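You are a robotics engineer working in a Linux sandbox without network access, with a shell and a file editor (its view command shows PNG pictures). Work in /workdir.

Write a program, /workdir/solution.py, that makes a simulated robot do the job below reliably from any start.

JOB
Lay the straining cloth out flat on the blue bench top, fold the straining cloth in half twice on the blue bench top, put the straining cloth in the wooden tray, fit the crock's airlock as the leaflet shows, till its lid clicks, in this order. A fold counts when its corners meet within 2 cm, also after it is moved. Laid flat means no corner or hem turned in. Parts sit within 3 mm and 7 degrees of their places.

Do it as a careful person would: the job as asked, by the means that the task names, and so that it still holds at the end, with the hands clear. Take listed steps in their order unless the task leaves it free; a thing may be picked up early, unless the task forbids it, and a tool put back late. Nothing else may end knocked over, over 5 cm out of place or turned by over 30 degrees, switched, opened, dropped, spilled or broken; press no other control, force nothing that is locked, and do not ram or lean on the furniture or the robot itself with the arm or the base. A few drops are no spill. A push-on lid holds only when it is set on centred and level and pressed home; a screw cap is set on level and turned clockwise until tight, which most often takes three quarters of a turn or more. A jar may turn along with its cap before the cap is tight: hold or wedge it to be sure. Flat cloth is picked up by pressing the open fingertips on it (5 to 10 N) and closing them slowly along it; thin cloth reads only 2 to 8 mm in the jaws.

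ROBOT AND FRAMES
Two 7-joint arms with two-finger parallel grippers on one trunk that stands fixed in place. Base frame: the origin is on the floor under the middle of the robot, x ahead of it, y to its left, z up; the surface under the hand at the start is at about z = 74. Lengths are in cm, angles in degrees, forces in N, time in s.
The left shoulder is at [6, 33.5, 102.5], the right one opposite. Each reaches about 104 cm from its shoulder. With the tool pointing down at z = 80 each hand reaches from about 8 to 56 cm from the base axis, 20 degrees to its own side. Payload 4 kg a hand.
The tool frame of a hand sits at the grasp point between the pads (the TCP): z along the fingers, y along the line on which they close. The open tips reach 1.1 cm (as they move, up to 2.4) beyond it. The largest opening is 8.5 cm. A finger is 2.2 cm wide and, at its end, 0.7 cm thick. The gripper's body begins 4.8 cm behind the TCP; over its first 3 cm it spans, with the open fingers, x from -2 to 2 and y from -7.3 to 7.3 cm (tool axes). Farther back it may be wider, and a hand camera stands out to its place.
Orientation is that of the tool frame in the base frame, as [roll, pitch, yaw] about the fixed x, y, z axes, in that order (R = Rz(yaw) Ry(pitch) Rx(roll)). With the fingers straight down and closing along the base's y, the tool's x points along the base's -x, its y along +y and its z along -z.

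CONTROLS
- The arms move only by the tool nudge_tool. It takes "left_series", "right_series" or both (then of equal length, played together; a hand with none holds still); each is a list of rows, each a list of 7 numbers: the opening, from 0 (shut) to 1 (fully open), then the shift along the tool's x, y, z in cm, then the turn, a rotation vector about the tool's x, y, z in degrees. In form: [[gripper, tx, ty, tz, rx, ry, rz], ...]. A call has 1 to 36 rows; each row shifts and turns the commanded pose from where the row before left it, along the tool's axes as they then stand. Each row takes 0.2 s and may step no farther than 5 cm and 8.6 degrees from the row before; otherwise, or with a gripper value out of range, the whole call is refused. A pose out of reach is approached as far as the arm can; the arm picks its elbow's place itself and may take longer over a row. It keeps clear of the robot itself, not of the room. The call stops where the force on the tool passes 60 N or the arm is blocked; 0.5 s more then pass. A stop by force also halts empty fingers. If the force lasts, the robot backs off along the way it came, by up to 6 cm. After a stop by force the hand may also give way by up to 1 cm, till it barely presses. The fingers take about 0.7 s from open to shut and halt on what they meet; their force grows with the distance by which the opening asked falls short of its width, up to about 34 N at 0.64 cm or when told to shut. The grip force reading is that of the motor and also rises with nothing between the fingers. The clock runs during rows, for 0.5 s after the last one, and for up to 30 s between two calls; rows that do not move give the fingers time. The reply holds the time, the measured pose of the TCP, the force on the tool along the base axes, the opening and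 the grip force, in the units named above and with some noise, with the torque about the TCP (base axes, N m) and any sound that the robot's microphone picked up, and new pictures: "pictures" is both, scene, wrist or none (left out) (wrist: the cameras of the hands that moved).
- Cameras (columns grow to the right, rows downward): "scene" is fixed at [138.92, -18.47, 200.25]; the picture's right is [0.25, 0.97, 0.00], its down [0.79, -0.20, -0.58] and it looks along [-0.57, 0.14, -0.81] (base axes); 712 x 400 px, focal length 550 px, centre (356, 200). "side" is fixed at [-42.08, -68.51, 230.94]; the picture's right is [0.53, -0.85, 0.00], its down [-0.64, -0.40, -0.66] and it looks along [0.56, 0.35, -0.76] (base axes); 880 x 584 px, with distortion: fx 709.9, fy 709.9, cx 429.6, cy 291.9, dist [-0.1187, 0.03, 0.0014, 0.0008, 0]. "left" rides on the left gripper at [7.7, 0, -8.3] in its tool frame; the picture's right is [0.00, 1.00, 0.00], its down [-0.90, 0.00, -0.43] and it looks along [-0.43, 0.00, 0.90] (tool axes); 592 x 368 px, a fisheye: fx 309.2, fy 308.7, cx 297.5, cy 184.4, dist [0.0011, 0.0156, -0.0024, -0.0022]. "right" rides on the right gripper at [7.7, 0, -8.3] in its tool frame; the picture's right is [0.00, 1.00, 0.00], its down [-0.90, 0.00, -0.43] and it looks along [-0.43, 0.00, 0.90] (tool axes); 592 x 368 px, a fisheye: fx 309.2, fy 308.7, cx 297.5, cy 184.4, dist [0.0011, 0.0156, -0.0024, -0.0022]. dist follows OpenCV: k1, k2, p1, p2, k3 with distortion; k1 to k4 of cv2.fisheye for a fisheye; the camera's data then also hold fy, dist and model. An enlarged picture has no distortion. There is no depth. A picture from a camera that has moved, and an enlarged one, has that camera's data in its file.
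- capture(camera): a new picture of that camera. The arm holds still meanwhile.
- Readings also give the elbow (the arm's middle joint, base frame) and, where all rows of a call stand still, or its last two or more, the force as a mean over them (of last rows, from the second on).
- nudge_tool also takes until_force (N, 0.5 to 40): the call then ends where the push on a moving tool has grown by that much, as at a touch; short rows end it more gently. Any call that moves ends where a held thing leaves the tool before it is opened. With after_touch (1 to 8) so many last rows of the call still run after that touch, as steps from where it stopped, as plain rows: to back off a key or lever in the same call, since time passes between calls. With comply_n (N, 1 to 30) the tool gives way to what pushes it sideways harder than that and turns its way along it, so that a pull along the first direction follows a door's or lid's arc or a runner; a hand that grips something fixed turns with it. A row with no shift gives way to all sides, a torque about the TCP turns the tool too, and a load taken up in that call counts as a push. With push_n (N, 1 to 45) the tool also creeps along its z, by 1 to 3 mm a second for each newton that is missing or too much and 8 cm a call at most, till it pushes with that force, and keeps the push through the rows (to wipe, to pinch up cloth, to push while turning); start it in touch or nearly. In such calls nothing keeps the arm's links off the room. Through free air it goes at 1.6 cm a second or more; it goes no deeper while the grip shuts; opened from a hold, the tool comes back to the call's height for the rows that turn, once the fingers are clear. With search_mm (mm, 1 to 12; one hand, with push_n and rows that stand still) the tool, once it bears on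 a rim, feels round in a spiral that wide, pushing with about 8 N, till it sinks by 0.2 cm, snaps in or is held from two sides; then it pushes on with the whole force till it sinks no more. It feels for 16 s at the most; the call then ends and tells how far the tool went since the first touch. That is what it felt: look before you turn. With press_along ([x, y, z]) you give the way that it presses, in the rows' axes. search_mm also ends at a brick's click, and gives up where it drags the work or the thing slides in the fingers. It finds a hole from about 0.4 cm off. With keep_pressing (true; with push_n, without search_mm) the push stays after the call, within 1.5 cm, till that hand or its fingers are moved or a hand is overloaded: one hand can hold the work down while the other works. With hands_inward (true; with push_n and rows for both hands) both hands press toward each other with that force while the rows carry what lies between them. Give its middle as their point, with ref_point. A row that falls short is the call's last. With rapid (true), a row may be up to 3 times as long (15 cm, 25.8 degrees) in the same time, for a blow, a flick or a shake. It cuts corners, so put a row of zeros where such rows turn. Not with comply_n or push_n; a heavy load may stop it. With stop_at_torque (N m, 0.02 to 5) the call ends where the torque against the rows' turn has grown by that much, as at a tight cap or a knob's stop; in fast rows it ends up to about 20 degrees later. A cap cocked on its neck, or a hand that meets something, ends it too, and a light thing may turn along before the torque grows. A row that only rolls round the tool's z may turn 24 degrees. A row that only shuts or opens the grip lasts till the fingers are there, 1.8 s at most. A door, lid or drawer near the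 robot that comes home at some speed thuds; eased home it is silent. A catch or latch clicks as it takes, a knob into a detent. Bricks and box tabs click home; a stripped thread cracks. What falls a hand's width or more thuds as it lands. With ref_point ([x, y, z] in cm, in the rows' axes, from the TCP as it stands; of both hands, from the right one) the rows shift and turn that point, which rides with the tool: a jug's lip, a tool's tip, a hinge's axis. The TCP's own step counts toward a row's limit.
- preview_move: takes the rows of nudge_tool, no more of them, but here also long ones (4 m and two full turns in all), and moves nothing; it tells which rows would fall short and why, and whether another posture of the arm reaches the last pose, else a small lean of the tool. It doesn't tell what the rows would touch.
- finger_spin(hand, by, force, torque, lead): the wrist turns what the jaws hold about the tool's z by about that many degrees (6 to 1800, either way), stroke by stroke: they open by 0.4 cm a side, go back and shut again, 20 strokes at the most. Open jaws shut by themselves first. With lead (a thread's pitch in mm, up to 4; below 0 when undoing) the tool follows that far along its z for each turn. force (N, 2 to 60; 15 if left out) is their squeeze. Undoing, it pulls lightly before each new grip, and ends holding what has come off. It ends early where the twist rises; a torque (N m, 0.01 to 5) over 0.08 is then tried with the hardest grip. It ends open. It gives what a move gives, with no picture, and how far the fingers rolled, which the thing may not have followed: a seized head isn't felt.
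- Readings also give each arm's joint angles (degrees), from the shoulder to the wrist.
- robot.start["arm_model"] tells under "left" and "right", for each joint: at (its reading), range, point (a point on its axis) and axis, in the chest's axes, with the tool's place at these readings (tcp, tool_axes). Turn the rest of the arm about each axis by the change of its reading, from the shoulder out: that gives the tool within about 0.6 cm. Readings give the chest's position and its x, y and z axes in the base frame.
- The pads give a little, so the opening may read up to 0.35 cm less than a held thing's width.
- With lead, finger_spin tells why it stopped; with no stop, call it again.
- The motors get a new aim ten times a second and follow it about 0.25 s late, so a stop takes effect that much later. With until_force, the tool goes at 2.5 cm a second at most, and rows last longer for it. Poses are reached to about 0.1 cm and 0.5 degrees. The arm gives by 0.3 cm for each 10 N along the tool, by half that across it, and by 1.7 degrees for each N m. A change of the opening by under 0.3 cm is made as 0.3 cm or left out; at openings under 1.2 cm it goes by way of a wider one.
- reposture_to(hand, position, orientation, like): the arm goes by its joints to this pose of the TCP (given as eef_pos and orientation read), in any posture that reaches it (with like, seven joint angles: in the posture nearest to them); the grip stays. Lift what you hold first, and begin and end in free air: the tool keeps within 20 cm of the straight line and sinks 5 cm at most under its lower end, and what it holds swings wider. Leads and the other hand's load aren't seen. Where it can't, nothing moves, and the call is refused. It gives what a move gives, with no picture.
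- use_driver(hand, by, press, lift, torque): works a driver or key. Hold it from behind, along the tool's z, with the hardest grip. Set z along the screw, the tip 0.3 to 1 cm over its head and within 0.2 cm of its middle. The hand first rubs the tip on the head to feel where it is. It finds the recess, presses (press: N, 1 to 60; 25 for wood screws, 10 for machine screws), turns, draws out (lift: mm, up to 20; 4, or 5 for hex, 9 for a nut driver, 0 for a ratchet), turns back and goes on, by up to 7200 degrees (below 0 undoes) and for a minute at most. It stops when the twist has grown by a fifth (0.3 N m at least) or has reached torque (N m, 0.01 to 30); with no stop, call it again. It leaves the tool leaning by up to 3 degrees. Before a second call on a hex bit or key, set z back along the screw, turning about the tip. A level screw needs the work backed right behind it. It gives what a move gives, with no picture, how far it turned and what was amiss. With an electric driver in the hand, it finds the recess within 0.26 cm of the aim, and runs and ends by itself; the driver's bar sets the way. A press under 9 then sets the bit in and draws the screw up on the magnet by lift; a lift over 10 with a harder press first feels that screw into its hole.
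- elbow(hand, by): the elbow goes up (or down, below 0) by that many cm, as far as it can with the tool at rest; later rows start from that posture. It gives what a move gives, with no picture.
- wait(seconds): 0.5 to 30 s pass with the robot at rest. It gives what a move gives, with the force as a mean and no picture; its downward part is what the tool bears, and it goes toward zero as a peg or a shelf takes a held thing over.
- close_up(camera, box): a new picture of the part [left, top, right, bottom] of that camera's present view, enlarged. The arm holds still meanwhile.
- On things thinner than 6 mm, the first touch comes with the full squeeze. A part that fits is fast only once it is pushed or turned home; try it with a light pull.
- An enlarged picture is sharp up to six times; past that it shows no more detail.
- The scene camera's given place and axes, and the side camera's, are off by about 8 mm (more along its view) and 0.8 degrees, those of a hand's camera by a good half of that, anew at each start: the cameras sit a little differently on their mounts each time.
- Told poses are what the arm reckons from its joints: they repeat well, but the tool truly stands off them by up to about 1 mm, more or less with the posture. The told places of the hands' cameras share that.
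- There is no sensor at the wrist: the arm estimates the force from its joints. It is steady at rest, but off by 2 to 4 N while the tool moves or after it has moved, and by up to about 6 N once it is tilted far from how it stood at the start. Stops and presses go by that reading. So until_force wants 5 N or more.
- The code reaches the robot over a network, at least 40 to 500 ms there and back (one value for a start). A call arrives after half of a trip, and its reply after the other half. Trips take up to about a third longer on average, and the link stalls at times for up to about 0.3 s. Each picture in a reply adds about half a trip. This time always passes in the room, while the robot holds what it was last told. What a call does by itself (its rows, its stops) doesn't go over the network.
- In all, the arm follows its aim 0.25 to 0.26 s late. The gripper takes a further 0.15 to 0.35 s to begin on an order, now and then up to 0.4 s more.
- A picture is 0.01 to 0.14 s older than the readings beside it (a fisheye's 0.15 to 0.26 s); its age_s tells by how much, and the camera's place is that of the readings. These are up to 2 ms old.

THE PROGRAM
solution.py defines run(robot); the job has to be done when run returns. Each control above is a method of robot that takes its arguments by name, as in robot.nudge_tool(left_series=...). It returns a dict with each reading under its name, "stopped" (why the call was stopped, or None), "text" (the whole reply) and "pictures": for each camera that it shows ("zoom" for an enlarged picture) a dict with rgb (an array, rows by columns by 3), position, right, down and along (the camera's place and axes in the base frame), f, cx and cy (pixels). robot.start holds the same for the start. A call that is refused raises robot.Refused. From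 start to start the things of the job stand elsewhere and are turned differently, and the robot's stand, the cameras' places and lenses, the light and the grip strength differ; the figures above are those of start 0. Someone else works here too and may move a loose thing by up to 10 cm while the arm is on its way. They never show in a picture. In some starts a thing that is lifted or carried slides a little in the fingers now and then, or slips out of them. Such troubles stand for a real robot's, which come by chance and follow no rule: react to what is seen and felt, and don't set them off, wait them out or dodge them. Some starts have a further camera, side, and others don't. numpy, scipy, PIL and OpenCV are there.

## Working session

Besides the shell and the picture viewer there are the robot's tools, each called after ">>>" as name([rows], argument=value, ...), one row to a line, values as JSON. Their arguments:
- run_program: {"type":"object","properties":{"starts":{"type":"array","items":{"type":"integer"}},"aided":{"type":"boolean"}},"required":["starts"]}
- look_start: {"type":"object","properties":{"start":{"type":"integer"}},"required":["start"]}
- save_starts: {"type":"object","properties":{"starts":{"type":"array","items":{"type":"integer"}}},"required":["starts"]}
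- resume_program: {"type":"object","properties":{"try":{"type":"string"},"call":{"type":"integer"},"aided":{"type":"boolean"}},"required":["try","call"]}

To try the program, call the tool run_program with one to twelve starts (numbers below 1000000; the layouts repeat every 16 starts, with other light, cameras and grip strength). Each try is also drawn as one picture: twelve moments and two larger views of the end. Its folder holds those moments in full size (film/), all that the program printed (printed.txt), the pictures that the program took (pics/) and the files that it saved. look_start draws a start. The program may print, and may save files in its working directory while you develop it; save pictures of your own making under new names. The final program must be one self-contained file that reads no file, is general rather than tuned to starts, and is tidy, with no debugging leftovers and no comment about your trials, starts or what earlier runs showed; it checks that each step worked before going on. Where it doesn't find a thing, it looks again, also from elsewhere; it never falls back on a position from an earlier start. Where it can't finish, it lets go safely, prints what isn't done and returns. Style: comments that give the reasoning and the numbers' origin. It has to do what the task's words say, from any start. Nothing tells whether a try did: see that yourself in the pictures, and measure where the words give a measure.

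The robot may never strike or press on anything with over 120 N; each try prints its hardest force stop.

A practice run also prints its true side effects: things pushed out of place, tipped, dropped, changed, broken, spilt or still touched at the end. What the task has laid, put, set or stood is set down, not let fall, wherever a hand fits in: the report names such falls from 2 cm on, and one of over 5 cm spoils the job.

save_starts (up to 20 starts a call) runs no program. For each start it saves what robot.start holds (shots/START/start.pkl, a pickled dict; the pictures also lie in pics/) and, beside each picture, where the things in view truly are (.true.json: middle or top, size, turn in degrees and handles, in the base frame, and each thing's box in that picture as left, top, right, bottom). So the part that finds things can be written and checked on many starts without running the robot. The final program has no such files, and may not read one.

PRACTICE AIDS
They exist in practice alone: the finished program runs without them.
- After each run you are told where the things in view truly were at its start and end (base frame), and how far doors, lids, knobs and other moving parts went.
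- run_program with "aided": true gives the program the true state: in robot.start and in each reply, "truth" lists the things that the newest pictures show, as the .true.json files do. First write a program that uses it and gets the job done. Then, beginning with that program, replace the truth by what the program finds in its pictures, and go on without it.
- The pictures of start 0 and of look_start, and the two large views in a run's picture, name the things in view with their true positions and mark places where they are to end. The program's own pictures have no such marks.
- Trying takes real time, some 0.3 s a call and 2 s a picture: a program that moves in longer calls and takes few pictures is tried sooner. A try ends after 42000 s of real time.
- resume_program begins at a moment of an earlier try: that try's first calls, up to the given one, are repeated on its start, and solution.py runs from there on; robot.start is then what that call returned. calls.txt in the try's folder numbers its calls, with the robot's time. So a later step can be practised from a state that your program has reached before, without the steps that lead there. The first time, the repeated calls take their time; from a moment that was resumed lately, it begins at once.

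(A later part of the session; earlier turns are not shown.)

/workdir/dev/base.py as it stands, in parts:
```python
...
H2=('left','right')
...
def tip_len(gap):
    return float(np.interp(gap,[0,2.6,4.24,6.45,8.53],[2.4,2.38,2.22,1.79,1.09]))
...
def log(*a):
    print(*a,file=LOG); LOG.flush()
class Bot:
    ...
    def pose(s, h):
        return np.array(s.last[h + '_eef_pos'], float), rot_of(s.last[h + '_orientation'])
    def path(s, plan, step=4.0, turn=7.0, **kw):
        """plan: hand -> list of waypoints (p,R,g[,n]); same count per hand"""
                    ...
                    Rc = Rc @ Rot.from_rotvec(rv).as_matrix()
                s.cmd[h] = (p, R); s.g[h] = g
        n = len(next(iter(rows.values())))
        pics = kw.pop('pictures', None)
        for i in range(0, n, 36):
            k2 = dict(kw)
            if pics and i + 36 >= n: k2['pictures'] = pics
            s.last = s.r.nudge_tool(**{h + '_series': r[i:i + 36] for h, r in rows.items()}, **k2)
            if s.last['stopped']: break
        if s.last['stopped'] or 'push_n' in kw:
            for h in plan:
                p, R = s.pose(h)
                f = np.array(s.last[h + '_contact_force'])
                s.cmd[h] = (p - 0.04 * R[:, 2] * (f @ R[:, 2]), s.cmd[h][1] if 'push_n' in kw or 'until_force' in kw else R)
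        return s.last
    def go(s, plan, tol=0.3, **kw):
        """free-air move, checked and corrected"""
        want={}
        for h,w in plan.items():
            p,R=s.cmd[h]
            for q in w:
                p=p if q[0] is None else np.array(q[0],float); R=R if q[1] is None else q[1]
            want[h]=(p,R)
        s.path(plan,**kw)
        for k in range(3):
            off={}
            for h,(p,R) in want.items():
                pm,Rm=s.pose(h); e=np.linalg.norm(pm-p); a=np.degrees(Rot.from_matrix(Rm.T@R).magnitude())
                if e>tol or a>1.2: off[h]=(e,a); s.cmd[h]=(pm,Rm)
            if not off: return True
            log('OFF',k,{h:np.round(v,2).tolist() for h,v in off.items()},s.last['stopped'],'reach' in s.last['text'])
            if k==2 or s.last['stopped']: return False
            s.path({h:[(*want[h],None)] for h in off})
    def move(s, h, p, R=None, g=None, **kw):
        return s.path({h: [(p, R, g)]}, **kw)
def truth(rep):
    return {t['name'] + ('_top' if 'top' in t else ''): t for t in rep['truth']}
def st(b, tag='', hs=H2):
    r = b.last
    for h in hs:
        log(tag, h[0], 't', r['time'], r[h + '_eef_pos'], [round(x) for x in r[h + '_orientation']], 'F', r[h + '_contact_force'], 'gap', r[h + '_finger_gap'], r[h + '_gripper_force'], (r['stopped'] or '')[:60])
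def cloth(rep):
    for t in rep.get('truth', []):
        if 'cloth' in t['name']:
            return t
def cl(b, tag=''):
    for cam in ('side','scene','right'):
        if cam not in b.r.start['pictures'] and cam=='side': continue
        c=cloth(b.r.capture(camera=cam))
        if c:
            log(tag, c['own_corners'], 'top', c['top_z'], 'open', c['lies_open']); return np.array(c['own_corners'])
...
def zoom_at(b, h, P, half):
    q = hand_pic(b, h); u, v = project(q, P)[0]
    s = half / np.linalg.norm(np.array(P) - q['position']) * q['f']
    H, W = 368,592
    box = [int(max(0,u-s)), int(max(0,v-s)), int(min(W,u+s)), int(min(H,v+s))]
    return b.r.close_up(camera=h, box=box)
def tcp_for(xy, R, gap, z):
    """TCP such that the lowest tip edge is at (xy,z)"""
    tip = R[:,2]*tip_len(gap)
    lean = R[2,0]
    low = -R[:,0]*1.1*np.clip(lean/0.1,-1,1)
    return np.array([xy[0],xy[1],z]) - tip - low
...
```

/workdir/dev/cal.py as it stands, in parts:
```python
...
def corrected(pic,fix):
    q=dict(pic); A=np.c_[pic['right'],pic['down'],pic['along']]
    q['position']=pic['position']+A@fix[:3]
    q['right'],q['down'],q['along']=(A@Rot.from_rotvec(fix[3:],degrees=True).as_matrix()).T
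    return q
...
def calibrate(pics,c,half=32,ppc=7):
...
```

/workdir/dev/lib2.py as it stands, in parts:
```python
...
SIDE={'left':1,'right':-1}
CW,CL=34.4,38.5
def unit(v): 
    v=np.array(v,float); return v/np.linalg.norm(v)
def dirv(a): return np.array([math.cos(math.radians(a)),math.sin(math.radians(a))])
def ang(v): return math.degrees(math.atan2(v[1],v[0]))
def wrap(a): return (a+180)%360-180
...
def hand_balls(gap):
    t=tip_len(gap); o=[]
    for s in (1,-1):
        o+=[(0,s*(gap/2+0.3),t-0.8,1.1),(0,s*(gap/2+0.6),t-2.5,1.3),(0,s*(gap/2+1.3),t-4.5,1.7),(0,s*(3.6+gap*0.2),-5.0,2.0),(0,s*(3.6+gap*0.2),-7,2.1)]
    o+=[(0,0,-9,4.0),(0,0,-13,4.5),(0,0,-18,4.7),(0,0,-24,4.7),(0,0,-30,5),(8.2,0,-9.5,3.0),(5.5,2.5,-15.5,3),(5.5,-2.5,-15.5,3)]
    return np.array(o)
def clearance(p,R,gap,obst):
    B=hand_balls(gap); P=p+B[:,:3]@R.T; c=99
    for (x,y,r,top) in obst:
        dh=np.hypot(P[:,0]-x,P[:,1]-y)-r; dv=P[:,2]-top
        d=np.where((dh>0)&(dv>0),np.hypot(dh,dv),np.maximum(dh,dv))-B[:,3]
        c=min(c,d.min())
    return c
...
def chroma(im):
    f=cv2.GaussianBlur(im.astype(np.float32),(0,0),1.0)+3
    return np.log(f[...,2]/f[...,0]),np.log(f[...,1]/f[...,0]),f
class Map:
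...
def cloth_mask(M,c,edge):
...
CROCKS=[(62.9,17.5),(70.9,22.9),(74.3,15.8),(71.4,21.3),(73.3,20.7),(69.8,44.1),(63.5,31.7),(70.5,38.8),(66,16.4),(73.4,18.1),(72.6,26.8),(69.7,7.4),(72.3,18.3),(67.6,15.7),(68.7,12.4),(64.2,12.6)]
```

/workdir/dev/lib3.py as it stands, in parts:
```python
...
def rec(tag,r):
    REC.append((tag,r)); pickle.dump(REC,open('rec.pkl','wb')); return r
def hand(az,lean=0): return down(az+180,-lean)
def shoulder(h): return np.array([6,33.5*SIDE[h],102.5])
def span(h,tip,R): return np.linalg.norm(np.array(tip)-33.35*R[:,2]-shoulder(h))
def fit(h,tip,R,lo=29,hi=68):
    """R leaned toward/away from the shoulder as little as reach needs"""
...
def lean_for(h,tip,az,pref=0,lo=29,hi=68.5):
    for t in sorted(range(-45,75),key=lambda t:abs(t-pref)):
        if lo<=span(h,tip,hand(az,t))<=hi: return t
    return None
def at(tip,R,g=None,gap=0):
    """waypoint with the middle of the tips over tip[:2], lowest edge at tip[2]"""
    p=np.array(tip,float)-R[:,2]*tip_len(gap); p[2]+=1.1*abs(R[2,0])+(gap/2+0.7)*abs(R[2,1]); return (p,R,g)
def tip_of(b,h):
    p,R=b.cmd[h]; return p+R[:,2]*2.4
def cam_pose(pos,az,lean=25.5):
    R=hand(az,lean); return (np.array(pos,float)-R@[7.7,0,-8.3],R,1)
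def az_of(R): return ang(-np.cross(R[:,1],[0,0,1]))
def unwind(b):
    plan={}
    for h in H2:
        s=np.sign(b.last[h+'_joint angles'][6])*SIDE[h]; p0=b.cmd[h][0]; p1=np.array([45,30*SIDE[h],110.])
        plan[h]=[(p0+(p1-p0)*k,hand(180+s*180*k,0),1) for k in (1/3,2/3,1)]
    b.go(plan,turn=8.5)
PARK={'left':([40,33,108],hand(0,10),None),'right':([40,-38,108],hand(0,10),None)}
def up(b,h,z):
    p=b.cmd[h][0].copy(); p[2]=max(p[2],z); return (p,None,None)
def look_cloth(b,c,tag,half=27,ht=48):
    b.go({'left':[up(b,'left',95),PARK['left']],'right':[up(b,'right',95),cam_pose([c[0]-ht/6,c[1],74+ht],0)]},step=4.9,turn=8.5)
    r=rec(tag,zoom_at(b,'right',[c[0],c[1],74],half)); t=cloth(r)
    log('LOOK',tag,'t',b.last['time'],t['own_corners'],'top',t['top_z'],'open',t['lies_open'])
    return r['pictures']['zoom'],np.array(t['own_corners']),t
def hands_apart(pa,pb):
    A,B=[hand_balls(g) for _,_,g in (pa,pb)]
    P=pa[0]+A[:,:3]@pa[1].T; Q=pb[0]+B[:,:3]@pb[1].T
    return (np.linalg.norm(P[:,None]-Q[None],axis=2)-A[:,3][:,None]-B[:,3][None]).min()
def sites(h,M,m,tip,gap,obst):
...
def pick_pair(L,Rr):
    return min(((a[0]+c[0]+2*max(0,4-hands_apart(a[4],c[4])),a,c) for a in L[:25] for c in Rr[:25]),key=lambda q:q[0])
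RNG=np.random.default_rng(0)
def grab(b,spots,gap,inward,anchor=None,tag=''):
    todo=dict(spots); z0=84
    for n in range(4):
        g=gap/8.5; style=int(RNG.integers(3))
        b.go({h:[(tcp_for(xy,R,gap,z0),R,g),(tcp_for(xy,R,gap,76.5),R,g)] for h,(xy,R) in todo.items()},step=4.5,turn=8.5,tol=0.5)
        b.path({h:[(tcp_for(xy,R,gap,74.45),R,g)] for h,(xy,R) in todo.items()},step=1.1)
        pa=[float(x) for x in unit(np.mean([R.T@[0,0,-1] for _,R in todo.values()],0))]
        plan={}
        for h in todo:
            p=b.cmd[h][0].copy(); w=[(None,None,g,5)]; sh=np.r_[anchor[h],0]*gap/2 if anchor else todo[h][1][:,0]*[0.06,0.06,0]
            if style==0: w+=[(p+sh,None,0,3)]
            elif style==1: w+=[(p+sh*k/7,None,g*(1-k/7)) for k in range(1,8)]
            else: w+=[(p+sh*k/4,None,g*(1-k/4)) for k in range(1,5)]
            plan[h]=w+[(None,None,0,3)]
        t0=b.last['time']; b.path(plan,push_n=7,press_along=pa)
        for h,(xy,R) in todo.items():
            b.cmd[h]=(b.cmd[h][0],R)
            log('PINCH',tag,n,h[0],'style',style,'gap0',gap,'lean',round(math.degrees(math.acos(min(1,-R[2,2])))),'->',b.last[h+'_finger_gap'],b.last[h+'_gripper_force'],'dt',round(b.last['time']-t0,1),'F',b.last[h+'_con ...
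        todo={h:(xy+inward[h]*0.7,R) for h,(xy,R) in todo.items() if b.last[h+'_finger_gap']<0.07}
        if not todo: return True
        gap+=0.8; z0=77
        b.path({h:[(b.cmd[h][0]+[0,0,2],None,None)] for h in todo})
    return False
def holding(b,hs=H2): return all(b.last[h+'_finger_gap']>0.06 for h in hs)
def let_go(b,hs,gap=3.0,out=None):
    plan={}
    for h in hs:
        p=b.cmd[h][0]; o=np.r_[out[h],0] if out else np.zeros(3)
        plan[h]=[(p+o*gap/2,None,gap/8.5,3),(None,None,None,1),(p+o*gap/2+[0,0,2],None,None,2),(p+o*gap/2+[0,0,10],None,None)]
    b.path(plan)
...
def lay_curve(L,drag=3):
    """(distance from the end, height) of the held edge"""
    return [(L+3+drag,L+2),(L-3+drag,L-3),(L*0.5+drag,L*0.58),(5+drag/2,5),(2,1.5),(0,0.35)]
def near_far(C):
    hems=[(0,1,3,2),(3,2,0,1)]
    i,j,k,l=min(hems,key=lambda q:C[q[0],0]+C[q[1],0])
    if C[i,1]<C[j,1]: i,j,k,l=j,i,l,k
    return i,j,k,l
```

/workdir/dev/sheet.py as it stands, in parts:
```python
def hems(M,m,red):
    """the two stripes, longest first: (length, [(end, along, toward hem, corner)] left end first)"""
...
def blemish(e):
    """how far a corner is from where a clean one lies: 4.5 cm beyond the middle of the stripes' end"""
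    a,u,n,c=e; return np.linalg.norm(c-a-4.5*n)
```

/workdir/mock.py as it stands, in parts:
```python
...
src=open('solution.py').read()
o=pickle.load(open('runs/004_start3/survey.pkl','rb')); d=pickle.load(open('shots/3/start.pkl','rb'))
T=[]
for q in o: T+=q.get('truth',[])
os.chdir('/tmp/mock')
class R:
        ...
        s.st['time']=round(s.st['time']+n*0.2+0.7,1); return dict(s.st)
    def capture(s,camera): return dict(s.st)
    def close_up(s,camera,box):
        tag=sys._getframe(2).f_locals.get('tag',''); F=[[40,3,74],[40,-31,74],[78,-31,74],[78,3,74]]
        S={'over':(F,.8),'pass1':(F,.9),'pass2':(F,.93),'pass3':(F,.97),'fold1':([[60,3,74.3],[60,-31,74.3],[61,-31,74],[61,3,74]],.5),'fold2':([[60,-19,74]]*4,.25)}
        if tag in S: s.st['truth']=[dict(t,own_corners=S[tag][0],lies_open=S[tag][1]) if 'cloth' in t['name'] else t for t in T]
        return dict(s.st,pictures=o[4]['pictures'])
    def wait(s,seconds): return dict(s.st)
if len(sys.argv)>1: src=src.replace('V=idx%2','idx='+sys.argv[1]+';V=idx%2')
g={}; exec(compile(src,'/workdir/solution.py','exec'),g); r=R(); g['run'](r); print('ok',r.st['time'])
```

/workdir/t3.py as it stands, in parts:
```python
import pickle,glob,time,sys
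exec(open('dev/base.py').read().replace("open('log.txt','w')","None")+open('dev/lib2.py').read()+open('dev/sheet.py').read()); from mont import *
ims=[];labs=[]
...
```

View /workdir/v/a.png

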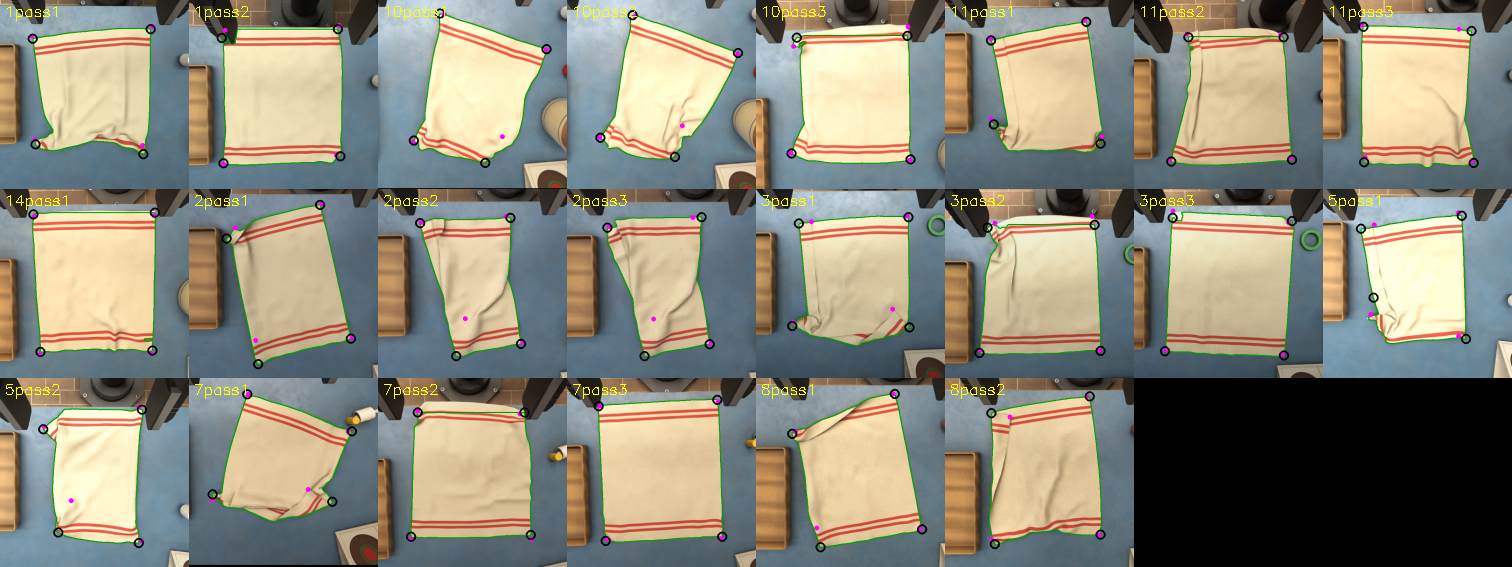

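```bash
cd /workdir; sed -i 's/4\.5\*n/3.9*n/; s/4\.5 cm beyond/3.9 cm beyond/' dev/sheet.py
python3 - <<'E'
s=open('dev/base.py').read()
s=s.replace("if e>tol or a>1.2: off[h]=(e,a); s.cmd[h]=(pm,Rm)","if e>tol or a>1.5: off[h]=(e,a); s.cmd[h]=(pm,Rm)").replace("def go(s, plan, tol=0.3,","def go(s, plan, tol=0.6,")
s=s.replace("s.last['stopped'],'reach' in s.last['text'])","s.last['stopped'],[l[:260] for l in s.last['text'].split('\\n') if 'reach' in l],[s.last[h+'_joint angles'] for h in off])")
s=s.replace("""            if k==2 or s.last['stopped']: return False
""","""            if k==2 or s.last['stopped']: return False
            if k==1 and max(v[0] for v in off.values())>1.5:
                for h in off:
                    p,R=want[h]; azi=ang(p-31*R[:,2]-shoulder(h))
                    if s.g[h]==0 and s.last[h+'_finger_gap']>0.06: continue
                    try:
                        s.last=s.r.reposture_to(hand=h,position=p.tolist(),orientation=Rot.from_matrix(R).as_euler('xyz',degrees=True).tolist(),like=[-SIDE[h]*azi,30,0,80,0,70,SIDE[h]*wrap(azi-az_of(R))]); s.cmd[h]=(p,R); log('REPOSTURE',s.last[h+'_joint angles'])
                    except s.r.Refused as e: log('REFUSED',str(e)[:200])
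""")
s=s.replace("            if s.last['stopped']: break\n","            s.elb=max(getattr(s,'elb',0),s.last['left_elbow'][1])\n            if s.last['stopped'] or 'out of reach' in s.last['text']: break\n")
open('dev/base.py','w').write(s)
s=open('dev/lib3.py').read()
a=s.index("def look_cloth"); e=s.index("def hands_apart")
s=s[:a]+'''FIX={h:np.zeros(6) for h in H2}
def zoomed(b,h,P,half,tag):
    r=rec(tag,zoom_at(b,h,P,half)); return corrected(r['pictures']['zoom'],FIX[h]),r
def look_cloth(b,c,tag,half=27,ht=55):
    b.go({'left':[up(b,'left',95),PARK['left']],'right':[up(b,'right',95),cam_pose([c[0]-ht/5,c[1],74+ht],0)]},step=4.9,turn=8.5)
    pic,r=zoomed(b,'right',[c[0],c[1],74],half,tag); t=cloth(r)
    log('LOOK',tag,'t',b.last['time'],t['own_corners'],'top',t['top_z'],'open',t['lies_open'])
    return pic,np.array(t['own_corners']),t
def survey(b,T):
    pics={h:[] for h in H2}
    for n,(az,z,lean) in enumerate(((0,122,25),(80,122,25),(80,111,10),(-80,111,10),(-80,122,25))):
        b.go({h:([cam_pose([52,21*SIDE[h],115],0,10)] if n==3 else [])+[cam_pose([52,21*SIDE[h],z],az,lean),(None,None,None)] for h in H2},step=4.9,turn=8.5)
        for h in H2:
            r=rec('cal%d'%n+h,b.r.capture(camera=h)); T.update(truth(r)); pics[h].append(r['pictures'][h])
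    for h in H2:
        FIX[h],n,m,X=calibrate(pics[h],(58,21*SIDE[h])); log('CAL',h,FIX[h].round(2),n,m)
'''+s[e:]
a=s.index("def grab"); e=s.index("def holding")
s=s[:a]+'''def stroke(b,hs,g0,g1,shift,push,rows):
    """open or close from g0 to g1 in timed rows, pressing on the bench"""
    pa=[float(x) for x in unit(np.mean([b.cmd[h][1].T@[0,0,-1] for h in hs],0))]; plan={}
    for h in hs:
        p,R=b.cmd[h]; w=[(None,None,None,4)]; sh=np.r_[shift[h],0] if shift else R[:,0]*[0.1,0.1,0]
        for k in np.arange(1,rows+1)/rows:
            g=g0+(g1-g0)*k; w.append((p+sh*k-R[:,2]*(tip_len(g)-tip_len(g0)),None,g/8.5))
        plan[h]=w+[(w[-1][0]+R[:,0]*[0.02,0.02,0],None,None,2)]
    b.path(plan,push_n=push,press_along=pa)
def gaps(b,hs): return ' '.join('%s=%.2f/%d'%(h[0],b.last[h+'_finger_gap'],b.last[h+'_gripper_force']) for h in hs)
def grab(b,spots,gap,inward,anchor=None,tag='',need=0.07,push=7,grow=0.8):
    todo=dict(spots); z0=84
    for n in range(4):
        g=gap/8.5; style=int(RNG.integers(2))
        b.go({h:[(tcp_for(xy,R,gap,z0),R,g),(tcp_for(xy,R,gap,76.5),R,g)] for h,(xy,R) in todo.items()},step=4.5,turn=8.5)
        b.path({h:[(tcp_for(xy,R,gap,74.4+need/2),R,g)] for h,(xy,R) in todo.items()},step=1.1); t0=b.last['time']
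        g1=1.3 if style else 0
        stroke(b,todo,gap,g1,anchor and {h:anchor[h]*(gap-g1)/2 for h in todo},push,int(gap*1.6)); s1=gaps(b,todo); plan={}
        for h in todo:
            p=b.cmd[h][0]+[0,0,0.04*push-0.05]; gg=b.last[h+'_finger_gap']; weak=not style and b.last[h+'_gripper_force']<15
            plan[h]=[(p,None,(gg+0.5)/8.5 if weak else None),(None,None,None),(None,None,0),(None,None,0,2)]
        b.path(plan); s2=gaps(b,todo)
        log('PINCH',tag,n,'style',style,'gap0 %.1f'%gap,'push',push,'|',s1,'|',s2,'dt',round(b.last['time']-t0,1))
        todo={h:(xy+inward[h]*0.6,R) for h,(xy,R) in todo.items() if b.last[h+'_finger_gap']<need}
        if not todo: return True
        if n==3: break
        if need>0.1: stroke(b,todo,0.5,gap,None,4,int(gap*1.2))
        gap=min(8.4,gap+grow); z0=77; push=min(10,push+1)
        b.path({h:[(b.cmd[h][0]+[0,0,2],None,None)] for h in todo})
    return False
def unpinch(b,hs,gap,out):
    stroke(b,hs,0.4,gap,out and {h:out[h]*gap/2 for h in hs},4,int(gap*1.4))
    b.path({h:[(b.cmd[h][0]+[0,0,1],None,None),(b.cmd[h][0]+[0,0,10],None,None)] for h in hs})
'''+s[e:]
open('dev/lib3.py','w').write(s)
E
cat > dev/e9.py <<'E'
def cloth_job(b,T,idx):
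    c=np.array(T['straining cloth']['centre']); k=np.array(T['cider crock']['centre']); tr=T['wooden tray_top']; X=idx%3
    yb=T['blue bench top_top']['top'][1]; edge=T['blue bench top_top']['top'][0]-34
    obst=[(t['centre'][0],t['centre'][1],t['size'][0]/2+(2 if t['tilt']>45 else 0),t['foot_top_z'][1]) for n,t in T.items() if 'foot_top_z' in t and 'tray' not in n and 'leaf' not in n]
    yl=min(y-r-(7.5 if top>80 else 4.5) for x,y,r,top in obst); yc=min(yl-CW/2,-5)
    obst=[o for o in obst if o[3]<88]+[(k[0],k[1],5.75,85),(k[0],k[1],3.5,87),(k[0],k[1],2,89.2)]
    a=wrap(tr['yaw']*4)/4; tc=np.array(tr['top'][:2]); ext=13.5*(abs(math.sin(math.radians(a)))+abs(math.cos(math.radians(a))))
    log('edge',edge,'yc',yc,'tray left',tc[1]+ext,'need',yc-CW/2-5)
    if tc[1]+ext>yc-CW/2-5:
        t2=np.array([max(tc[0],edge+16),max(yb-62+14,min(tc[1],yc-CW/2-6-13.5))])
        G=lambda tc,a,z:(np.r_[tc-dirv(a)*13.1,z],hand(a-90,0))
        b.go({'right':[(*G(tc,a,92),0.5),(*G(tc,a,77.6),0.5)]},turn=8.5)
        b.path({'right':[(None,None,0),(None,None,0,1),(*G(t2,0,77.7),0,10),(None,None,0.4),(*G(t2,0,92),0.4)]},step=2.5); st(b,'tray',['right']); tc=t2; a=0
    AZ={h:0 for h in H2}
    def P(h,x,w,z,pref=10):
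        tip=[x,yc+SIDE[h]*w/2,74+z]
        for t in sorted(range(-30,80),key=lambda t:abs(t-pref)):
            R=Rot.from_euler('y',-t,degrees=True).as_matrix()@hand(AZ[h],0)
            if 30<span(h,tip,R)<67: return at(tip,R)
        return at(tip,fit(h,tip,hand(0,50)))
    def width(): return np.linalg.norm((tip_of(b,'left')-tip_of(b,'right'))[:2])
    def abandon():
        log('LOST',gaps(b,H2)); w=min(width(),30)
        b.go({h:[P(h,edge+22,w,max(10,tip_of(b,h)[2]-74)),P(h,edge+22,w,10),P(h,edge+18,w,3)] for h in H2},step=3); let_go(b,H2)
    flat=False
    for n in range(6):
        pic,C,t=look_cloth(b,c if n==0 else [edge+22,yc],'pass%d'%n,20 if n==0 else 28,40 if n==0 else 55); c=np.array(t['centre'])
        M=Map(pic,c,30,75 if t['lies_open']<0.5 else 74.15); m,red=cloth_mask(M,c,edge-3); H=hems(M,m,red); area=m.sum()/100/CW/CL
        log(' SEEN %.2f'%area,*['L%.1f '%L+' '.join('(%.1f|%.1f)'%(blemish(e),np.linalg.norm(C[:,:2]-e[3],axis=1).min()) for e in E) for L,E in H])
        dd=[np.linalg.norm(C[i,:2]-C[j,:2]) for i,j in ((0,1),(3,2),(0,3),(1,2))]
        if t['lies_open']>=0.95 and min(dd[:2])>32.3 and min(dd[2:])>36.5: flat=True; break
        if n==5: break
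        L,E=max(H,key=lambda q:q[0]-sum(blemish(e) for e in q[1])*(area>0.5)); far=E[0][0][0]+E[1][0][0]>2*c[0] or area<0.5
        U=int(RNG.integers(3)>0); shake=int(RNG.integers(2)); gap=4.0; anchor=None; AZ={h:0 for h in H2}; out={h:np.array([0,SIDE[h]]) for h in H2}
        if area<0.5:
            cost,*two=pick_pair(*[sites(h,M,m,e[:2],4,obst) for h,e in zip(H2,E)]); spots={h:(q[1],q[4][1]) for h,q in zip(H2,two)}; inw={h:unit(c[:2]-spots[h][0]) for h in H2}; U=0
        else:
            spots={}; inw={}
            for h,(e,u,nn,corner) in zip(H2,E):
                ax=-unit(u+nn); v=np.array([-ax[1],ax[0]]); foot=np.array([-ax*(gap/2+0.7)+k*v for k in (-0.9,0,0.9)])
                xy=next((corner+ax*s for s in np.arange(gap/2+1.5,8,0.2) if M.at(m,corner+ax*s+foot).min()>0),corner+ax*5)
                az=wrap(2*(ang(ax)-90))/2; opts=[]
                for le in range(-20,50,5):
                    R=hand(az,le); d=span(h,np.r_[xy,74],R); opts.append((abs(le-15)*0.05+3*max(0,d-68.5,29-d)+2*max(0,1.5-clearance(tcp_for(xy,R,gap,74),R,gap,obst)),le))
                spots[h]=(xy,hand(az,min(opts)[1])); inw[h]=ax; AZ[h]=(-45 if far else 45)*SIDE[h]; out[h]=unit([1 if far else -1,SIDE[h]])
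            anchor=inw
        log(' PASS far',far,'U',U,'shake',shake)
        b.go({h:[(tcp_for(xy,R,4,93),fit(h,np.r_[xy,93],R),0.5)] for h,(xy,R) in spots.items()},step=4.9,turn=8.5)
        if not grab(b,spots,gap,inw,anchor,'heap' if area<0.5 else 'corner'): let_go(b,H2); continue
        w=min(max(width(),18),26); x0=np.mean([tip_of(b,h)[0] for h in H2]); xh=edge+10 if far else edge+40
        b.go({h:[(b.cmd[h][0]+[0,0,5],None,None),P(h,(x0+xh)/2,w,25),P(h,xh,w,39)] for h in H2},tol=0.8,turn=8.5)
        if not holding(b): abandon(); continue
        b.path({h:[(b.cmd[h][0]+[0,SIDE[h]*(33-w)/2,0],None,None)] for h in H2},step=0.5,until_force=6); w=abs(tip_of(b,'left')[1]-tip_of(b,'right')[1])-0.8
        log(' taut',round(w,1),gaps(b,H2))
        if not holding(b): abandon(); continue
        if shake:
            b.go({h:[P(h,xh,w,40)] for h in H2},tol=0.8)
            b.path({h:[(b.cmd[h][0]+[dx,0,dz],None,None) for dx,dz in ((-4,0),(0,0),(-4,0),(0,0),(-4,0),(0,0))]+[(None,None,None,3)] for h in H2},step=4.9)
        if far:
            xe=edge+38.5; b.go({h:[P(h,edge-4,w,38),P(h,edge-4,w,14)] for h in H2},step=3.5,tol=0.8)
            if not holding(b): b.go({h:[P(h,edge-4,w,38)] for h in H2}); abandon(); continue
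            b.path({h:[P(h,edge+3,w,4.5),P(h,xe-1,w,4),P(h,xe,w,2.5),P(h,xe,w,0.4)] for h in H2},step=2.5)
        else:
            xe=edge+5.5; b.go({h:[P(h,xe+41,w,39),(None,None,None,2)] for h in H2},tol=0.8,step=2.5)
            b.path({h:[P(h,xe+s,w,z,0) for s,z in ((35,33),(20,21),(7,8),(1,4),(0,2.5),(0,0.4))] for h in H2},step=2.5)
        log(' laid',gaps(b,H2))
        if U: unpinch(b,H2,gap+0.6,out)
        else: let_go(b,H2,3.4,out)
    log('FLAT',flat,n,b.elb-yb-62)
    if t['lies_open']<0.88: return
    for q in range(4):
        if C[q,2]>75.0:
            inn=unit(c[:2]-C[q,:2]); xy=C[q,:2]-inn*0.2; h='left' if xy[1]>c[1] else 'right'; R=fit(h,np.r_[xy,74],hand(0,0))
            b.go({h:[at(np.r_[xy+inn*4,84],R,0),at(np.r_[xy+inn*4,74.7],R,0)]},step=4.9,turn=8.5); b.path({h:[at(np.r_[xy,74.6],R,0),at(np.r_[xy,74.2],R,0)]},step=1.5)
            b.path({h:[(None,None,None,7)]},push_n=8,press_along=[float(x) for x in R.T@[0,0,-1]]); b.path({h:[(b.cmd[h][0]+[0,0,12],None,None)]})
            pic,C2,t=look_cloth(b,[edge+22,yc],'iron'); log('IRON',C[q],C2[q]); C=C2; break
    i,j,k,l=near_far(C); spots={}; inw={}
    mids={'left':(C[i,:2]+C[k,:2])/2,'right':(C[j,:2]+C[l,:2])/2}; lat=unit(mids['left']-mids['right']); gap=4.4
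    for h in H2:
        inw[h]=-lat*SIDE[h]; xy=mids[h]+inw[h]*1.4; az=ang(inw[h]); spots[h]=(xy,hand(az,lean_for(h,np.r_[xy,74],az,0,hi=70) or 0))
    b.go({h:[(tcp_for(xy,R,4,93),fit(h,np.r_[xy,93],R),0.5)] for h,(xy,R) in spots.items()},step=4.9,turn=8.5)
    if not grab(b,spots,gap,inw,None,'mid1'): return
    w=width(); x0=tip_of(b,'left')[0]
    def Q(h,x,z): tip=[x,yc+SIDE[h]*w/2,74+z]; return at(tip,fit(h,tip,hand(-90*SIDE[h],0)))
    cur=lay_curve(19.3); xend=edge+4
    b.go({h:[Q(h,x0,10),Q(h,x0,cur[0][1]),Q(h,xend+cur[0][0],cur[0][1]),(None,None,None,2)] for h in H2},step=2.5,tol=0.8)
    b.path({h:[Q(h,xend+s,z) for s,z in cur[1:]] for h in H2},step=2); log(' laid',gaps(b,H2)); let_go(b,H2,2.0)
    pic,C,t=look_cloth(b,[edge+14,yc],'fold1',22,44); log('FOLD1',np.round(C[0]-C[3],1),np.round(C[1]-C[2],1))
    if max(np.linalg.norm(C[0]-C[3]),np.linalg.norm(C[1]-C[2]))>6: return
    lp,rp=((0,3),(1,2)) if C[0,1]>C[1,1] else ((1,2),(0,3))
    A=(C[lp[0],:2]+C[lp[1],:2])/2; B=(C[rp[0],:2]+C[rp[1],:2])/2; lat=unit(A-B); fw=np.array([lat[1],-lat[0]])
    hem=(A+B)/2; short=min((C[q,:2]-hem)@fw for q in range(4))
    spots={'left':(hem-fw*17.3,hand(ang(-fw),-10)),'right':(hem+fw*(short-1.5),hand(ang(fw),0))}; inw={'left':fw*0.3,'right':-fw*0.3}
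    for h,pref in (('left',-12),('right',0)):
        xy,R=spots[h]; spots[h]=(xy,hand(az_of(R),lean_for(h,np.r_[xy,74],az_of(R),pref,hi=70) or 0))
    b.go({'left':[([40,20,100],hand(-90,0),0.5),(tcp_for(spots['left'][0]+[0,12],spots['left'][1],4,90),spots['left'][1],0.5)],'right':[(tcp_for(*spots['right'],4,z),spots['right'][1],0.5) for z in (95,88)]},step=4.9,turn=8.5)
    grab(b,spots,float(RNG.choice([5.2,6.6])),inw,None,'mid2',need=0.36,push=int(RNG.choice([6,9])))
    t0={h:tip_of(b,h) for h in H2}; cur=lay_curve(17.2,2); roll=Rot.from_rotvec(np.r_[fw,0]*-20,degrees=True).as_matrix()
    def S(h,y,z): tip=np.r_[t0[h][:2]+lat*y,74+z]; return at(tip,fit(h,tip,(roll if h=='left' else np.eye(3))@spots[h][1],hi=69.5))
    b.go({h:[(b.cmd[h][0]+[0,0,3],None,None),S(h,0,9),S(h,-2,cur[0][1]),S(h,12-cur[0][0],cur[0][1]),(None,None,None,2)] for h in H2},step=2.5,tol=0.8); log(' hang2',gaps(b,H2)); cl(b,' hanging')
    b.path({h:[S(h,12-s,z+0.2) for s,z in cur[1:]] for h in H2},step=2); log(' laid',gaps(b,H2)); let_go(b,H2,2.2)
    b.go({'left':[([40,20,100],hand(-90,0),0.5)]},step=4.9,turn=8.5)
    pic,C,t=look_cloth(b,[edge+14,yc+3],'fold2',16,32)
    spread=lambda C:np.linalg.norm(C[:,None]-C[None],axis=2).max()
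    log('FOLD2',round(spread(C),1),np.round(C-C.mean(0),1).tolist(),t['corners'])
    if spread(C)>8: return
    K=np.mean(t['corners'],0)[:2]; gap=7.0; h='right'
    xy=K+lat*(3.8 if X==2 else 0); ax=fw if X==0 else lat; R=hand(ang(ax)-90,0)
    grab(b,{h:(xy,R)},gap,{h:np.zeros(2)},None,'carry%d'%X,need=0.7,push=9)
    U=lambda p,z,R:at(np.r_[p,74+z],fit(h,np.r_[p,74+z],R)); R2=Rot.from_euler('z',a-ang(fw),degrees=True).as_matrix()@R
    if X<2:
        b.go({h:[U(xy,3,R),U(xy,13,R),U(tc,13,R2)]},step=2.5); log(' carry',gaps(b,[h])); cl(b,' hanging')
        b.path({h:[U(tc,1.0,R2)]},step=1.5); cl(b,' held')
    else:
        end=tc+dirv(a+90)*3.8
        b.go({h:[U(xy,3,R),U(xy-lat*4,18,R),U(end-dirv(a+90)*17,18,R2)]},step=2.5); log(' carry',gaps(b,[h])); cl(b,' hanging')
        b.path({h:[U(end-dirv(a+90)*17,14,R2),U(end-dirv(a+90)*8,8,R2),U(end,4,R2),U(end,1.0,R2)]},step=2); cl(b,' held')
    unpinch(b,[h],7,None)
    pic,C,t=look_cloth(b,tc,'tray',16,32); log('TRAY',round(spread(C),1),np.round(C-C.mean(0),1).tolist(),t['corners'],t['top_z'])
E
cat > dev/air.py <<'E'
PART={'ring':dict(name='green neck ring',r=2.75,h=1.1,rings=(2.75,1.98),low=1.0,sink=2.3),
 'bung':dict(name='rubber bung',r=1.75,h=2.8,rings=(1.75,0.52),low=1.25,sink=1.5),
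 'cup':dict(name='airlock cup',r=1.7,h=6.4,rings=(1.7,1.4),low=3.0,sink=2.2),
 'float':dict(name='yellow float',r=0.9,h=4.0,rings=(0.9,),low=1.2,sink=2.6),
 'lid':dict(name='red airlock lid',r=2.05,h=2.2,rings=(2.05,),low=1.8,sink=0.8)}
def circle_fit(pic,c,radii,reach=0.8,dz=0.0):
    """centre and height of concentric circles near c"""
    th=np.arange(0,360,5); N=np.array([dirv(t) for t in th]); O=pic['position']; ppc=40
    M=Map(pic,c,max(radii)*1.15+reach+0.3,c[2],ppc); f=np.log(cv2.GaussianBlur(M.im.astype(np.float32),(0,0),1.0)+20)
    gi,gj=np.gradient(f,axis=(0,1)); S=np.dstack([(gi*gi).sum(2),(gi*gj).sum(2),(gj*gj).sum(2)]); S=S/(S[...,0]+S[...,2]+0.0004)[...,None]
    A=cv2.GaussianBlur(np.dstack([S[...,0]-S[...,2],2*S[...,1]]),(0,0),1.0); W=np.c_[N[:,0]**2-N[:,1]**2,2*N[:,0]*N[:,1]]
    def score(C,k):
        ij=M.ij(C[:,None]+np.concatenate([N*r*k for r in radii])[None]).astype(np.float32)
        return (cv2.remap(A,ij[...,1],ij[...,0],cv2.INTER_LINEAR)*np.tile(W,(len(radii),1))).sum(2).mean(1)
    def grid(c,r,s): g=np.arange(-r,r+1e-6,s); return c+np.stack(np.meshgrid(g,g),-1).reshape(-1,2)
    best=None
    for z in (np.arange(-dz,dz+1e-6,0.1) if dz else [0]):
        k=(O[2]-c[2])/(O[2]-c[2]-z); C=grid(np.array(c[:2]),reach,0.04); s=score(C,k)
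        C=grid(C[s.argmax()],0.04,0.01); s=score(C,k)
        if best is None or s.max()>best[0]: best=(s.max(),np.r_[O[:2]+(C[s.argmax()]-O[:2])/k,c[2]+z])
    return best[1],best[0]
def grip_pose(top,R,P):
    s=R[:,2].copy(); s[2]=0
    return at(np.array(top)+s*1.3-[0,0,P['low']],R,None,2*P['r'])[0]+[0,0,0]
def room(p,R,gap,obst,yb,edge):
    B=hand_balls(gap); Q=p+B[:,:3]@R.T
    return min(clearance(p,R,gap,obst),(yb+62-Q[:,1]-B[:,3]).min(),(edge+42+0.5*(Q[:,2]-74)-Q[:,0]-B[:,3]).min())
def strain(h,p,R):
    w=p-30.95*R[:,2]-shoulder(h); d=np.linalg.norm(w)
    return max(0,d-69,30-d)+0.2*max(0,abs(wrap(ang(w)-az_of(R)))-140)
def view_pose(P,R,dist,off=0):
    a=math.radians(25.5+off); return np.array(P)-R@(np.array([7.7,0,-8.3])+dist*np.array([-math.sin(a),0,math.cos(a)]))
def text(b): return ' / '.join(l[:300] for l in b.last['text'].split('\n') if not l.startswith(('left_','right_','time','chest')))
def air_job(b,T,idx):
    h='left'; yb=T['blue bench top_top']['top'][1]; edge=T['blue bench top_top']['top'][0]-34
    b.go({'right':[PARK['right']],'left':[cam_pose([56,yb+34,122],0)]},step=4.9,turn=8.5)
    T.update(truth(rec('parts',b.r.capture(camera=h))))
    entry=89.2; seat=(1.8,1.45); zseat=89.2
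    def tr(r,name):
        T.update(truth(r)); t=T[name]; return np.array(t['centre']),t
    for key,P in PART.items():
        c,t=np.array(T[P['name']]['centre']),T[P['name']]; k=np.array(T['cider crock']['centre']); lying=t['tilt']>45; w=2*P['r']; g=min(8.5,w+1.6)
        obst=[(q['centre'][0],q['centre'][1],q['size'][0]/2+(2 if q['tilt']>45 else 0),q['foot_top_z'][1]) for n,q in T.items() if 'foot_top_z' in q and n not in (P['name'],'cider crock','wooden tray','airlock leaflet')]+[(k[0],k[1],5.75,85),(k[0],k[1],3.5,87),(k[0],k[1],2,89.2)]
        top=np.r_[c[:2],74+P['h']]; end=np.r_[k[:2],entry+P['h']+1.5]; opts=[]
        if lying:
            Ms=[]
            b.go({h:[up(b,h,100),cam_pose([c[0]-2,c[1],102],0)]},step=4.9,turn=8.5); pic,r=zoomed(b,h,c,6,'lying')
            M=Map(pic,c,5,75.7,20); br,gr,f=chroma(M.im); lab,_=ndi.label(br<(np.median(br)+br[100,100])/2); Q=M.xy(np.argwhere((lab==lab[100,100])&(abs(gr-gr[100,100])<0.15)))
            u=np.linalg.svd(Q-Q.mean(0),full_matrices=False)[2][0]; s=(Q-Q.mean(0))@u; u=u*np.sign(s.max()+s.min()); s=(Q-Q.mean(0))@u
            tip=Q.mean(0)+u*s.max(); log('LYING',ang(u),tip,s.max(),s.min(),t); top=np.r_[tip-u*6.4,75.7]
            for le in range(20,55,5):
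                R=hand(ang(-u),-le); p=np.r_[tip-u*4.6,75.6]-R[:,2]*(tip_len(w)-0.7)
                for az2 in range(-60,61,20):
                    R2=hand(az2,90-le); opts.append((3*strain(h,p,R)+3*strain(h,end,R2)+2*max(0,1.5-room(p,R,g,obst,yb,edge))+0.02*abs(le-40)+0.01*abs(az2),R,R2,p,le,ang(-u)))
        else:
            for le in (0,10,15,20,25,30,35,40,-15,-20,-25,-30):
                ends=[]
                for az2 in range(-165,166,15):
                    R2=hand(az2,le); q=grip_pose(end,R2,P); ends.append((3*strain(h,q,R2)+2*max(0,1.5-room(q,R2,g,[],yb,edge))+0.004*abs(az2),az2))
                c2,az2=min(ends)
                for az in range(-120,121,15):
                    R=hand(az,le); p=grip_pose(top,R,P)
                    opts.append((c2+3*strain(h,p,R)+3*strain(h,p+[0,0,20],R)+2*max(0,1.5-room(p,R,g,obst,yb,edge))+0.03*abs(le-10)+0.5*(le<0)+0.003*abs(az-az2),R,hand(az2,le),p,le,az))
        cost,R,R2,p,le,az=min(opts,key=lambda o:o[0]); log('PART',key,'cost %.1f'%cost,'lean',le,'az',az,'az2',round(az_of(R2)),'t',b.last['time'])
        way=lambda R0,R1:hand((az_of(R0)+az_of(R1))/2,15)
        hi=np.r_[p[:2],102]
        b.go({h:[up(b,h,102),((b.cmd[h][0]+hi)/2,way(b.cmd[h][1],R),g/8.5),(hi,fit(h,hi,R),None),(p+[0,0,9],R,None),(None,None,None)]},step=4.9,turn=8.5)
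        if not lying:
            pic,r=zoomed(b,h,top,4.5,key+'_bench'); c,t=tr(r,P['name']); top=np.r_[c[:2],top[2]]; f,s=circle_fit(pic,top,P['rings']); f2,s2=circle_fit(pic,top,P['rings'],dz=0.6)
            log(' bench fit',(f-top).round(2),round(s,2),(f2-top).round(2),round(s2,2)); top=f; p=grip_pose(top,R,P)
        b.go({h:[(p+[0,0,4],R,None),(p,R,None)]},step=1.5,tol=0.3)
        b.path({h:[(None,None,(w+0.5)/8.5),(None,None,max(0,w-0.7)/8.5),(None,None,None,2)]}); log(' grip',gaps(b,[h]),b.last['left_contact_force'])
        p0,R0=b.pose(h); held=R0.T@(top-p0)
        axis=R0.T@(np.r_[-u,0] if lying else [0,0,1]); R2=Rot.align_vectors([[0,0,1]],[R2@axis])[0].as_matrix()@R2
        def place(top): return np.array(top)-R2@held
        zc=max(entry+P['h']+2.5,0); back=-np.r_[dirv(az_of(R2)),0]*(5 if abs(le)<=25 and not lying else 9)*(1 if le>=0 or lying else -0.0); look=place(np.r_[k[:2],zc])+back
        hi=np.r_[p[:2],look[2]]
        b.go({h:[(p+[0,0,3],None,None),(hi,fit(h,hi,R),None),((hi+look)/2,Rot.from_rotvec(Rot.from_matrix(R2@R.T).as_rotvec()/2).as_matrix()@R if abs(az_of(R)-az_of(R2))<170 else way(R,R2),None),(look,R2,None),(None,None,None)]},step=3.5,turn=7,tol=0.3); log(' carried',gaps(b,[h]))
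        p1,R1=b.pose(h); e=p1+R1@held; pic,r=zoomed(b,h,e,P['r']+1.5,key+'_held'); c,t=tr(r,P['name'])
        f,s=circle_fit(pic,e,P['rings'],dz=0.6); f0,s0=circle_fit(pic,e,P['rings']); log(' held fit',(f-e).round(2),round(s,2),(f0-e).round(2),round(s0,2),'true',(c-e).round(2),t['tilt'],t['foot_top_z'],'e',e.round(2))
        held=R1.T@(np.r_[f0[:2],e[2]]-p1)
        k=np.array(T['cider crock']['centre']); e=np.r_[k[:2],zseat]; pic,r=zoomed(b,h,e,4,key+'_seat'); k,t=tr(r,'cider crock'); e=np.r_[k[:2],zseat]
        f,s=circle_fit(pic,e,seat); f2,s2=circle_fit(pic,e,seat,dz=0.8); log(' seat fit',(f-e).round(2),round(s,2),(f2-e).round(2),round(s2,2))
        def sunk(): p,Rm=b.pose(h); return entry-((p+Rm@held)[2]-P['h'])
        b.go({h:[(place(np.r_[f[:2],zc]),None,None),(place(np.r_[f[:2],entry+P['h']+0.6]),None,None),(None,None,None)]},step=2,tol=0.3)
        p1,R1=b.pose(h); d=f[:2]-(p1+R1@held)[:2]; log(' aim off',d.round(2))
        b.path({h:[(b.cmd[h][0]+np.r_[d,0],None,None),(b.cmd[h][0]+np.r_[d,-0.6-P['sink']-0.3],None,None)]},step=0.25,until_force=6)
        log(' down %.2f'%sunk(),b.last['left_contact_force'],gaps(b,[h]),text(b)); pa=[float(x) for x in R2.T@[0,0,-1]]
        if sunk()<0.25:
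            b.path({h:[(None,None,None,5)]},push_n=10,search_mm=4,press_along=pa); log(' search %.2f'%sunk(),b.last['left_contact_force'],text(b))
        if key in ('bung','cup','lid'):
            for F in (12,22):
                b.path({h:[(None,None,None,7)]},push_n=F,press_along=pa); log(' push',F,'%.2f'%sunk(),b.last['left_contact_force'],text(b))
            b.path({h:[(b.pose(h)[0],None,None)]})
        pic,r=zoomed(b,h,np.r_[f[:2],entry],5,key+'_in'); c,t=tr(r,P['name']); log(' in',c,t['tilt'],t['foot_top_z'],T['cider crock']['centre'])
        b.path({h:[(None,None,(w+1.2)/8.5),(None,None,None,2),(b.cmd[h][0]-R2[:,2]*2+[0,0,2],None,None),(b.cmd[h][0]+[0,0,5]+back,None,None),(None,None,None)]},step=2)
        pic,r=zoomed(b,h,np.r_[f[:2],entry],5,key+'_set'); c,t=tr(r,P['name']); log(' set',c,t['tilt'],t['foot_top_z'],T['cider crock']['centre'])
        if key in ('bung','cup','lid') and t['tilt']<15:
            R3=R2 if not lying and le>=0 else fit(h,np.r_[c[:2],98],hand(az_of(R2) if le>=0 else 0,10)); zt=t['foot_top_z'][1]
            b.go({h:[(b.cmd[h][0]+[0,0,2],R3,0),(tcp_for(c[:2],R3,0,zt+2),R3,0),(tcp_for(c[:2],R3,0,zt+0.3),R3,0)]},step=3,tol=0.3)
            for F in (10,25,40,45):
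                b.path({h:[(None,None,None,8)]},push_n=F,press_along=[float(x) for x in R3.T@[0,0,-1]]); log(' press',F,'tip z %.2f'%(b.pose(h)[0][2]+2.4*R3[2,2]-1.1*abs(R3[2,0])),b.last['left_contact_force'],text(b))
            b.path({h:[(b.cmd[h][0]+[0,0,3],None,1),(b.cmd[h][0]+[-5,0,5],None,1),(None,None,None)]},step=2)
            pic,r=zoomed(b,h,np.r_[f[:2],entry],5,key+'_pressed'); c,t=tr(r,P['name']); log(' pressed',c,t['tilt'],t['foot_top_z'],T['cider crock']['centre'])
        if np.linalg.norm(c[:2]-np.array(T['cider crock']['centre'][:2]))>1: log('FAILED',key); return
        if key=='bung': entry=zseat=t['foot_top_z'][1]; seat=P['rings']
        if key=='cup': entry=t['foot_top_z'][1]; zseat=entry-0.6; seat=P['rings']
        if key=='float': entry=zseat
    log('END',b.last['time'],b.elb-yb-62)
E
cat > dev/main.py <<'E'
def run(robot):
    global RNG
    b=Bot(robot); T=truth(robot.start)
    c=np.array(T['straining cloth']['centre']); RNG=np.random.default_rng(int(c[0]*10+c[1]*77)%1000)
    unwind(b); survey(b,T)
    k=np.array(T['cider crock']['centre']); idx=int(np.argmin(np.linalg.norm(np.array(CROCKS)-k[:2],axis=1))); log('layout',idx,b.last['time'])
    (air_job if idx in (2,7,9,13) else cloth_job)(b,T,idx)
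E
cat > mk.sh <<'E'
cat dev/base.py dev/lib2.py dev/cal.py dev/sheet.py dev/lib3.py dev/e9.py dev/air.py dev/main.py > solution.py
E
sh mk.sh; python3 - <<'E'
s=open('mock.py').read()
s=s.replace("if len(sys.argv)>1: src=src.replace('V=idx%2','idx='+sys.argv[1]+';V=idx%2')","if len(sys.argv)>1: src=src.replace(\"log('layout'\",'idx='+sys.argv[1]+\";log('layout'\")\nif len(sys.argv)>2: T=[dict(t,tilt=90) if 'cup' in t['name'] else t for t in T]\nsrc=src.replace('log(\\'FAILED\\',key); return','pass')")
s=s.replace("    def capture(s,camera): return dict(s.st)","    def capture(s,camera): return dict(s.st,pictures=RC['A'+camera]['pictures'] if camera in('left','right') else {})")
s=s.replace("os.chdir('/tmp/mock')","RC=dict(pickle.load(open('runs/006_start3/rec.pkl','rb'))); R11=dict(pickle.load(open('runs/011_start3/rec.pkl','rb')))\nos.chdir('/tmp/mock')")
a=s.index("    def close_up"); e=s.index("    def wait")
s=s[:a]+'''    def close_up(s,camera,box):
        tag=sys._getframe(2).f_locals.get('tag',''); tag={'pass0':'heap','iron':'pass3'}.get(tag,tag)
        if tag in R11: return R11[tag]
        return dict(s.st,pictures=RC['Aleft']['pictures']|{'zoom':RC['Aleft']['pictures']['left']})
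'''+s[e:]
open('mock.py','w').write(s)
E
for a in 0 1 5 9 "2 x"; do python3 mock.py $a 2>&1 | tail -3; done; grep -E "PART|LYING" /tmp/mock/log.txt | cut -c1-120
```

```text
ok 293.1
ok 290.3
ok 293.3
ok 165.1
ok 157.0
PART ring cost 0.0 lean 10 az 0 az2 0 t 20.5
PART bung cost 0.0 lean 10 az 0 az2 0 t 38.6
LYING -130.83635036065348 [62.65644109 45.32407575] 3.606908275006482 -3.3782159338977253 {'name': 'airlock cup', 'centr
PART cup cost 19.5 lean 20 az 49.163649639346524 az2 0 t 76.5
PART float cost 0.0 lean 10 az 0 az2 0 t 101.7
PART lid cost 0.0 lean 10 az 0 az2 0 t 120.2
```

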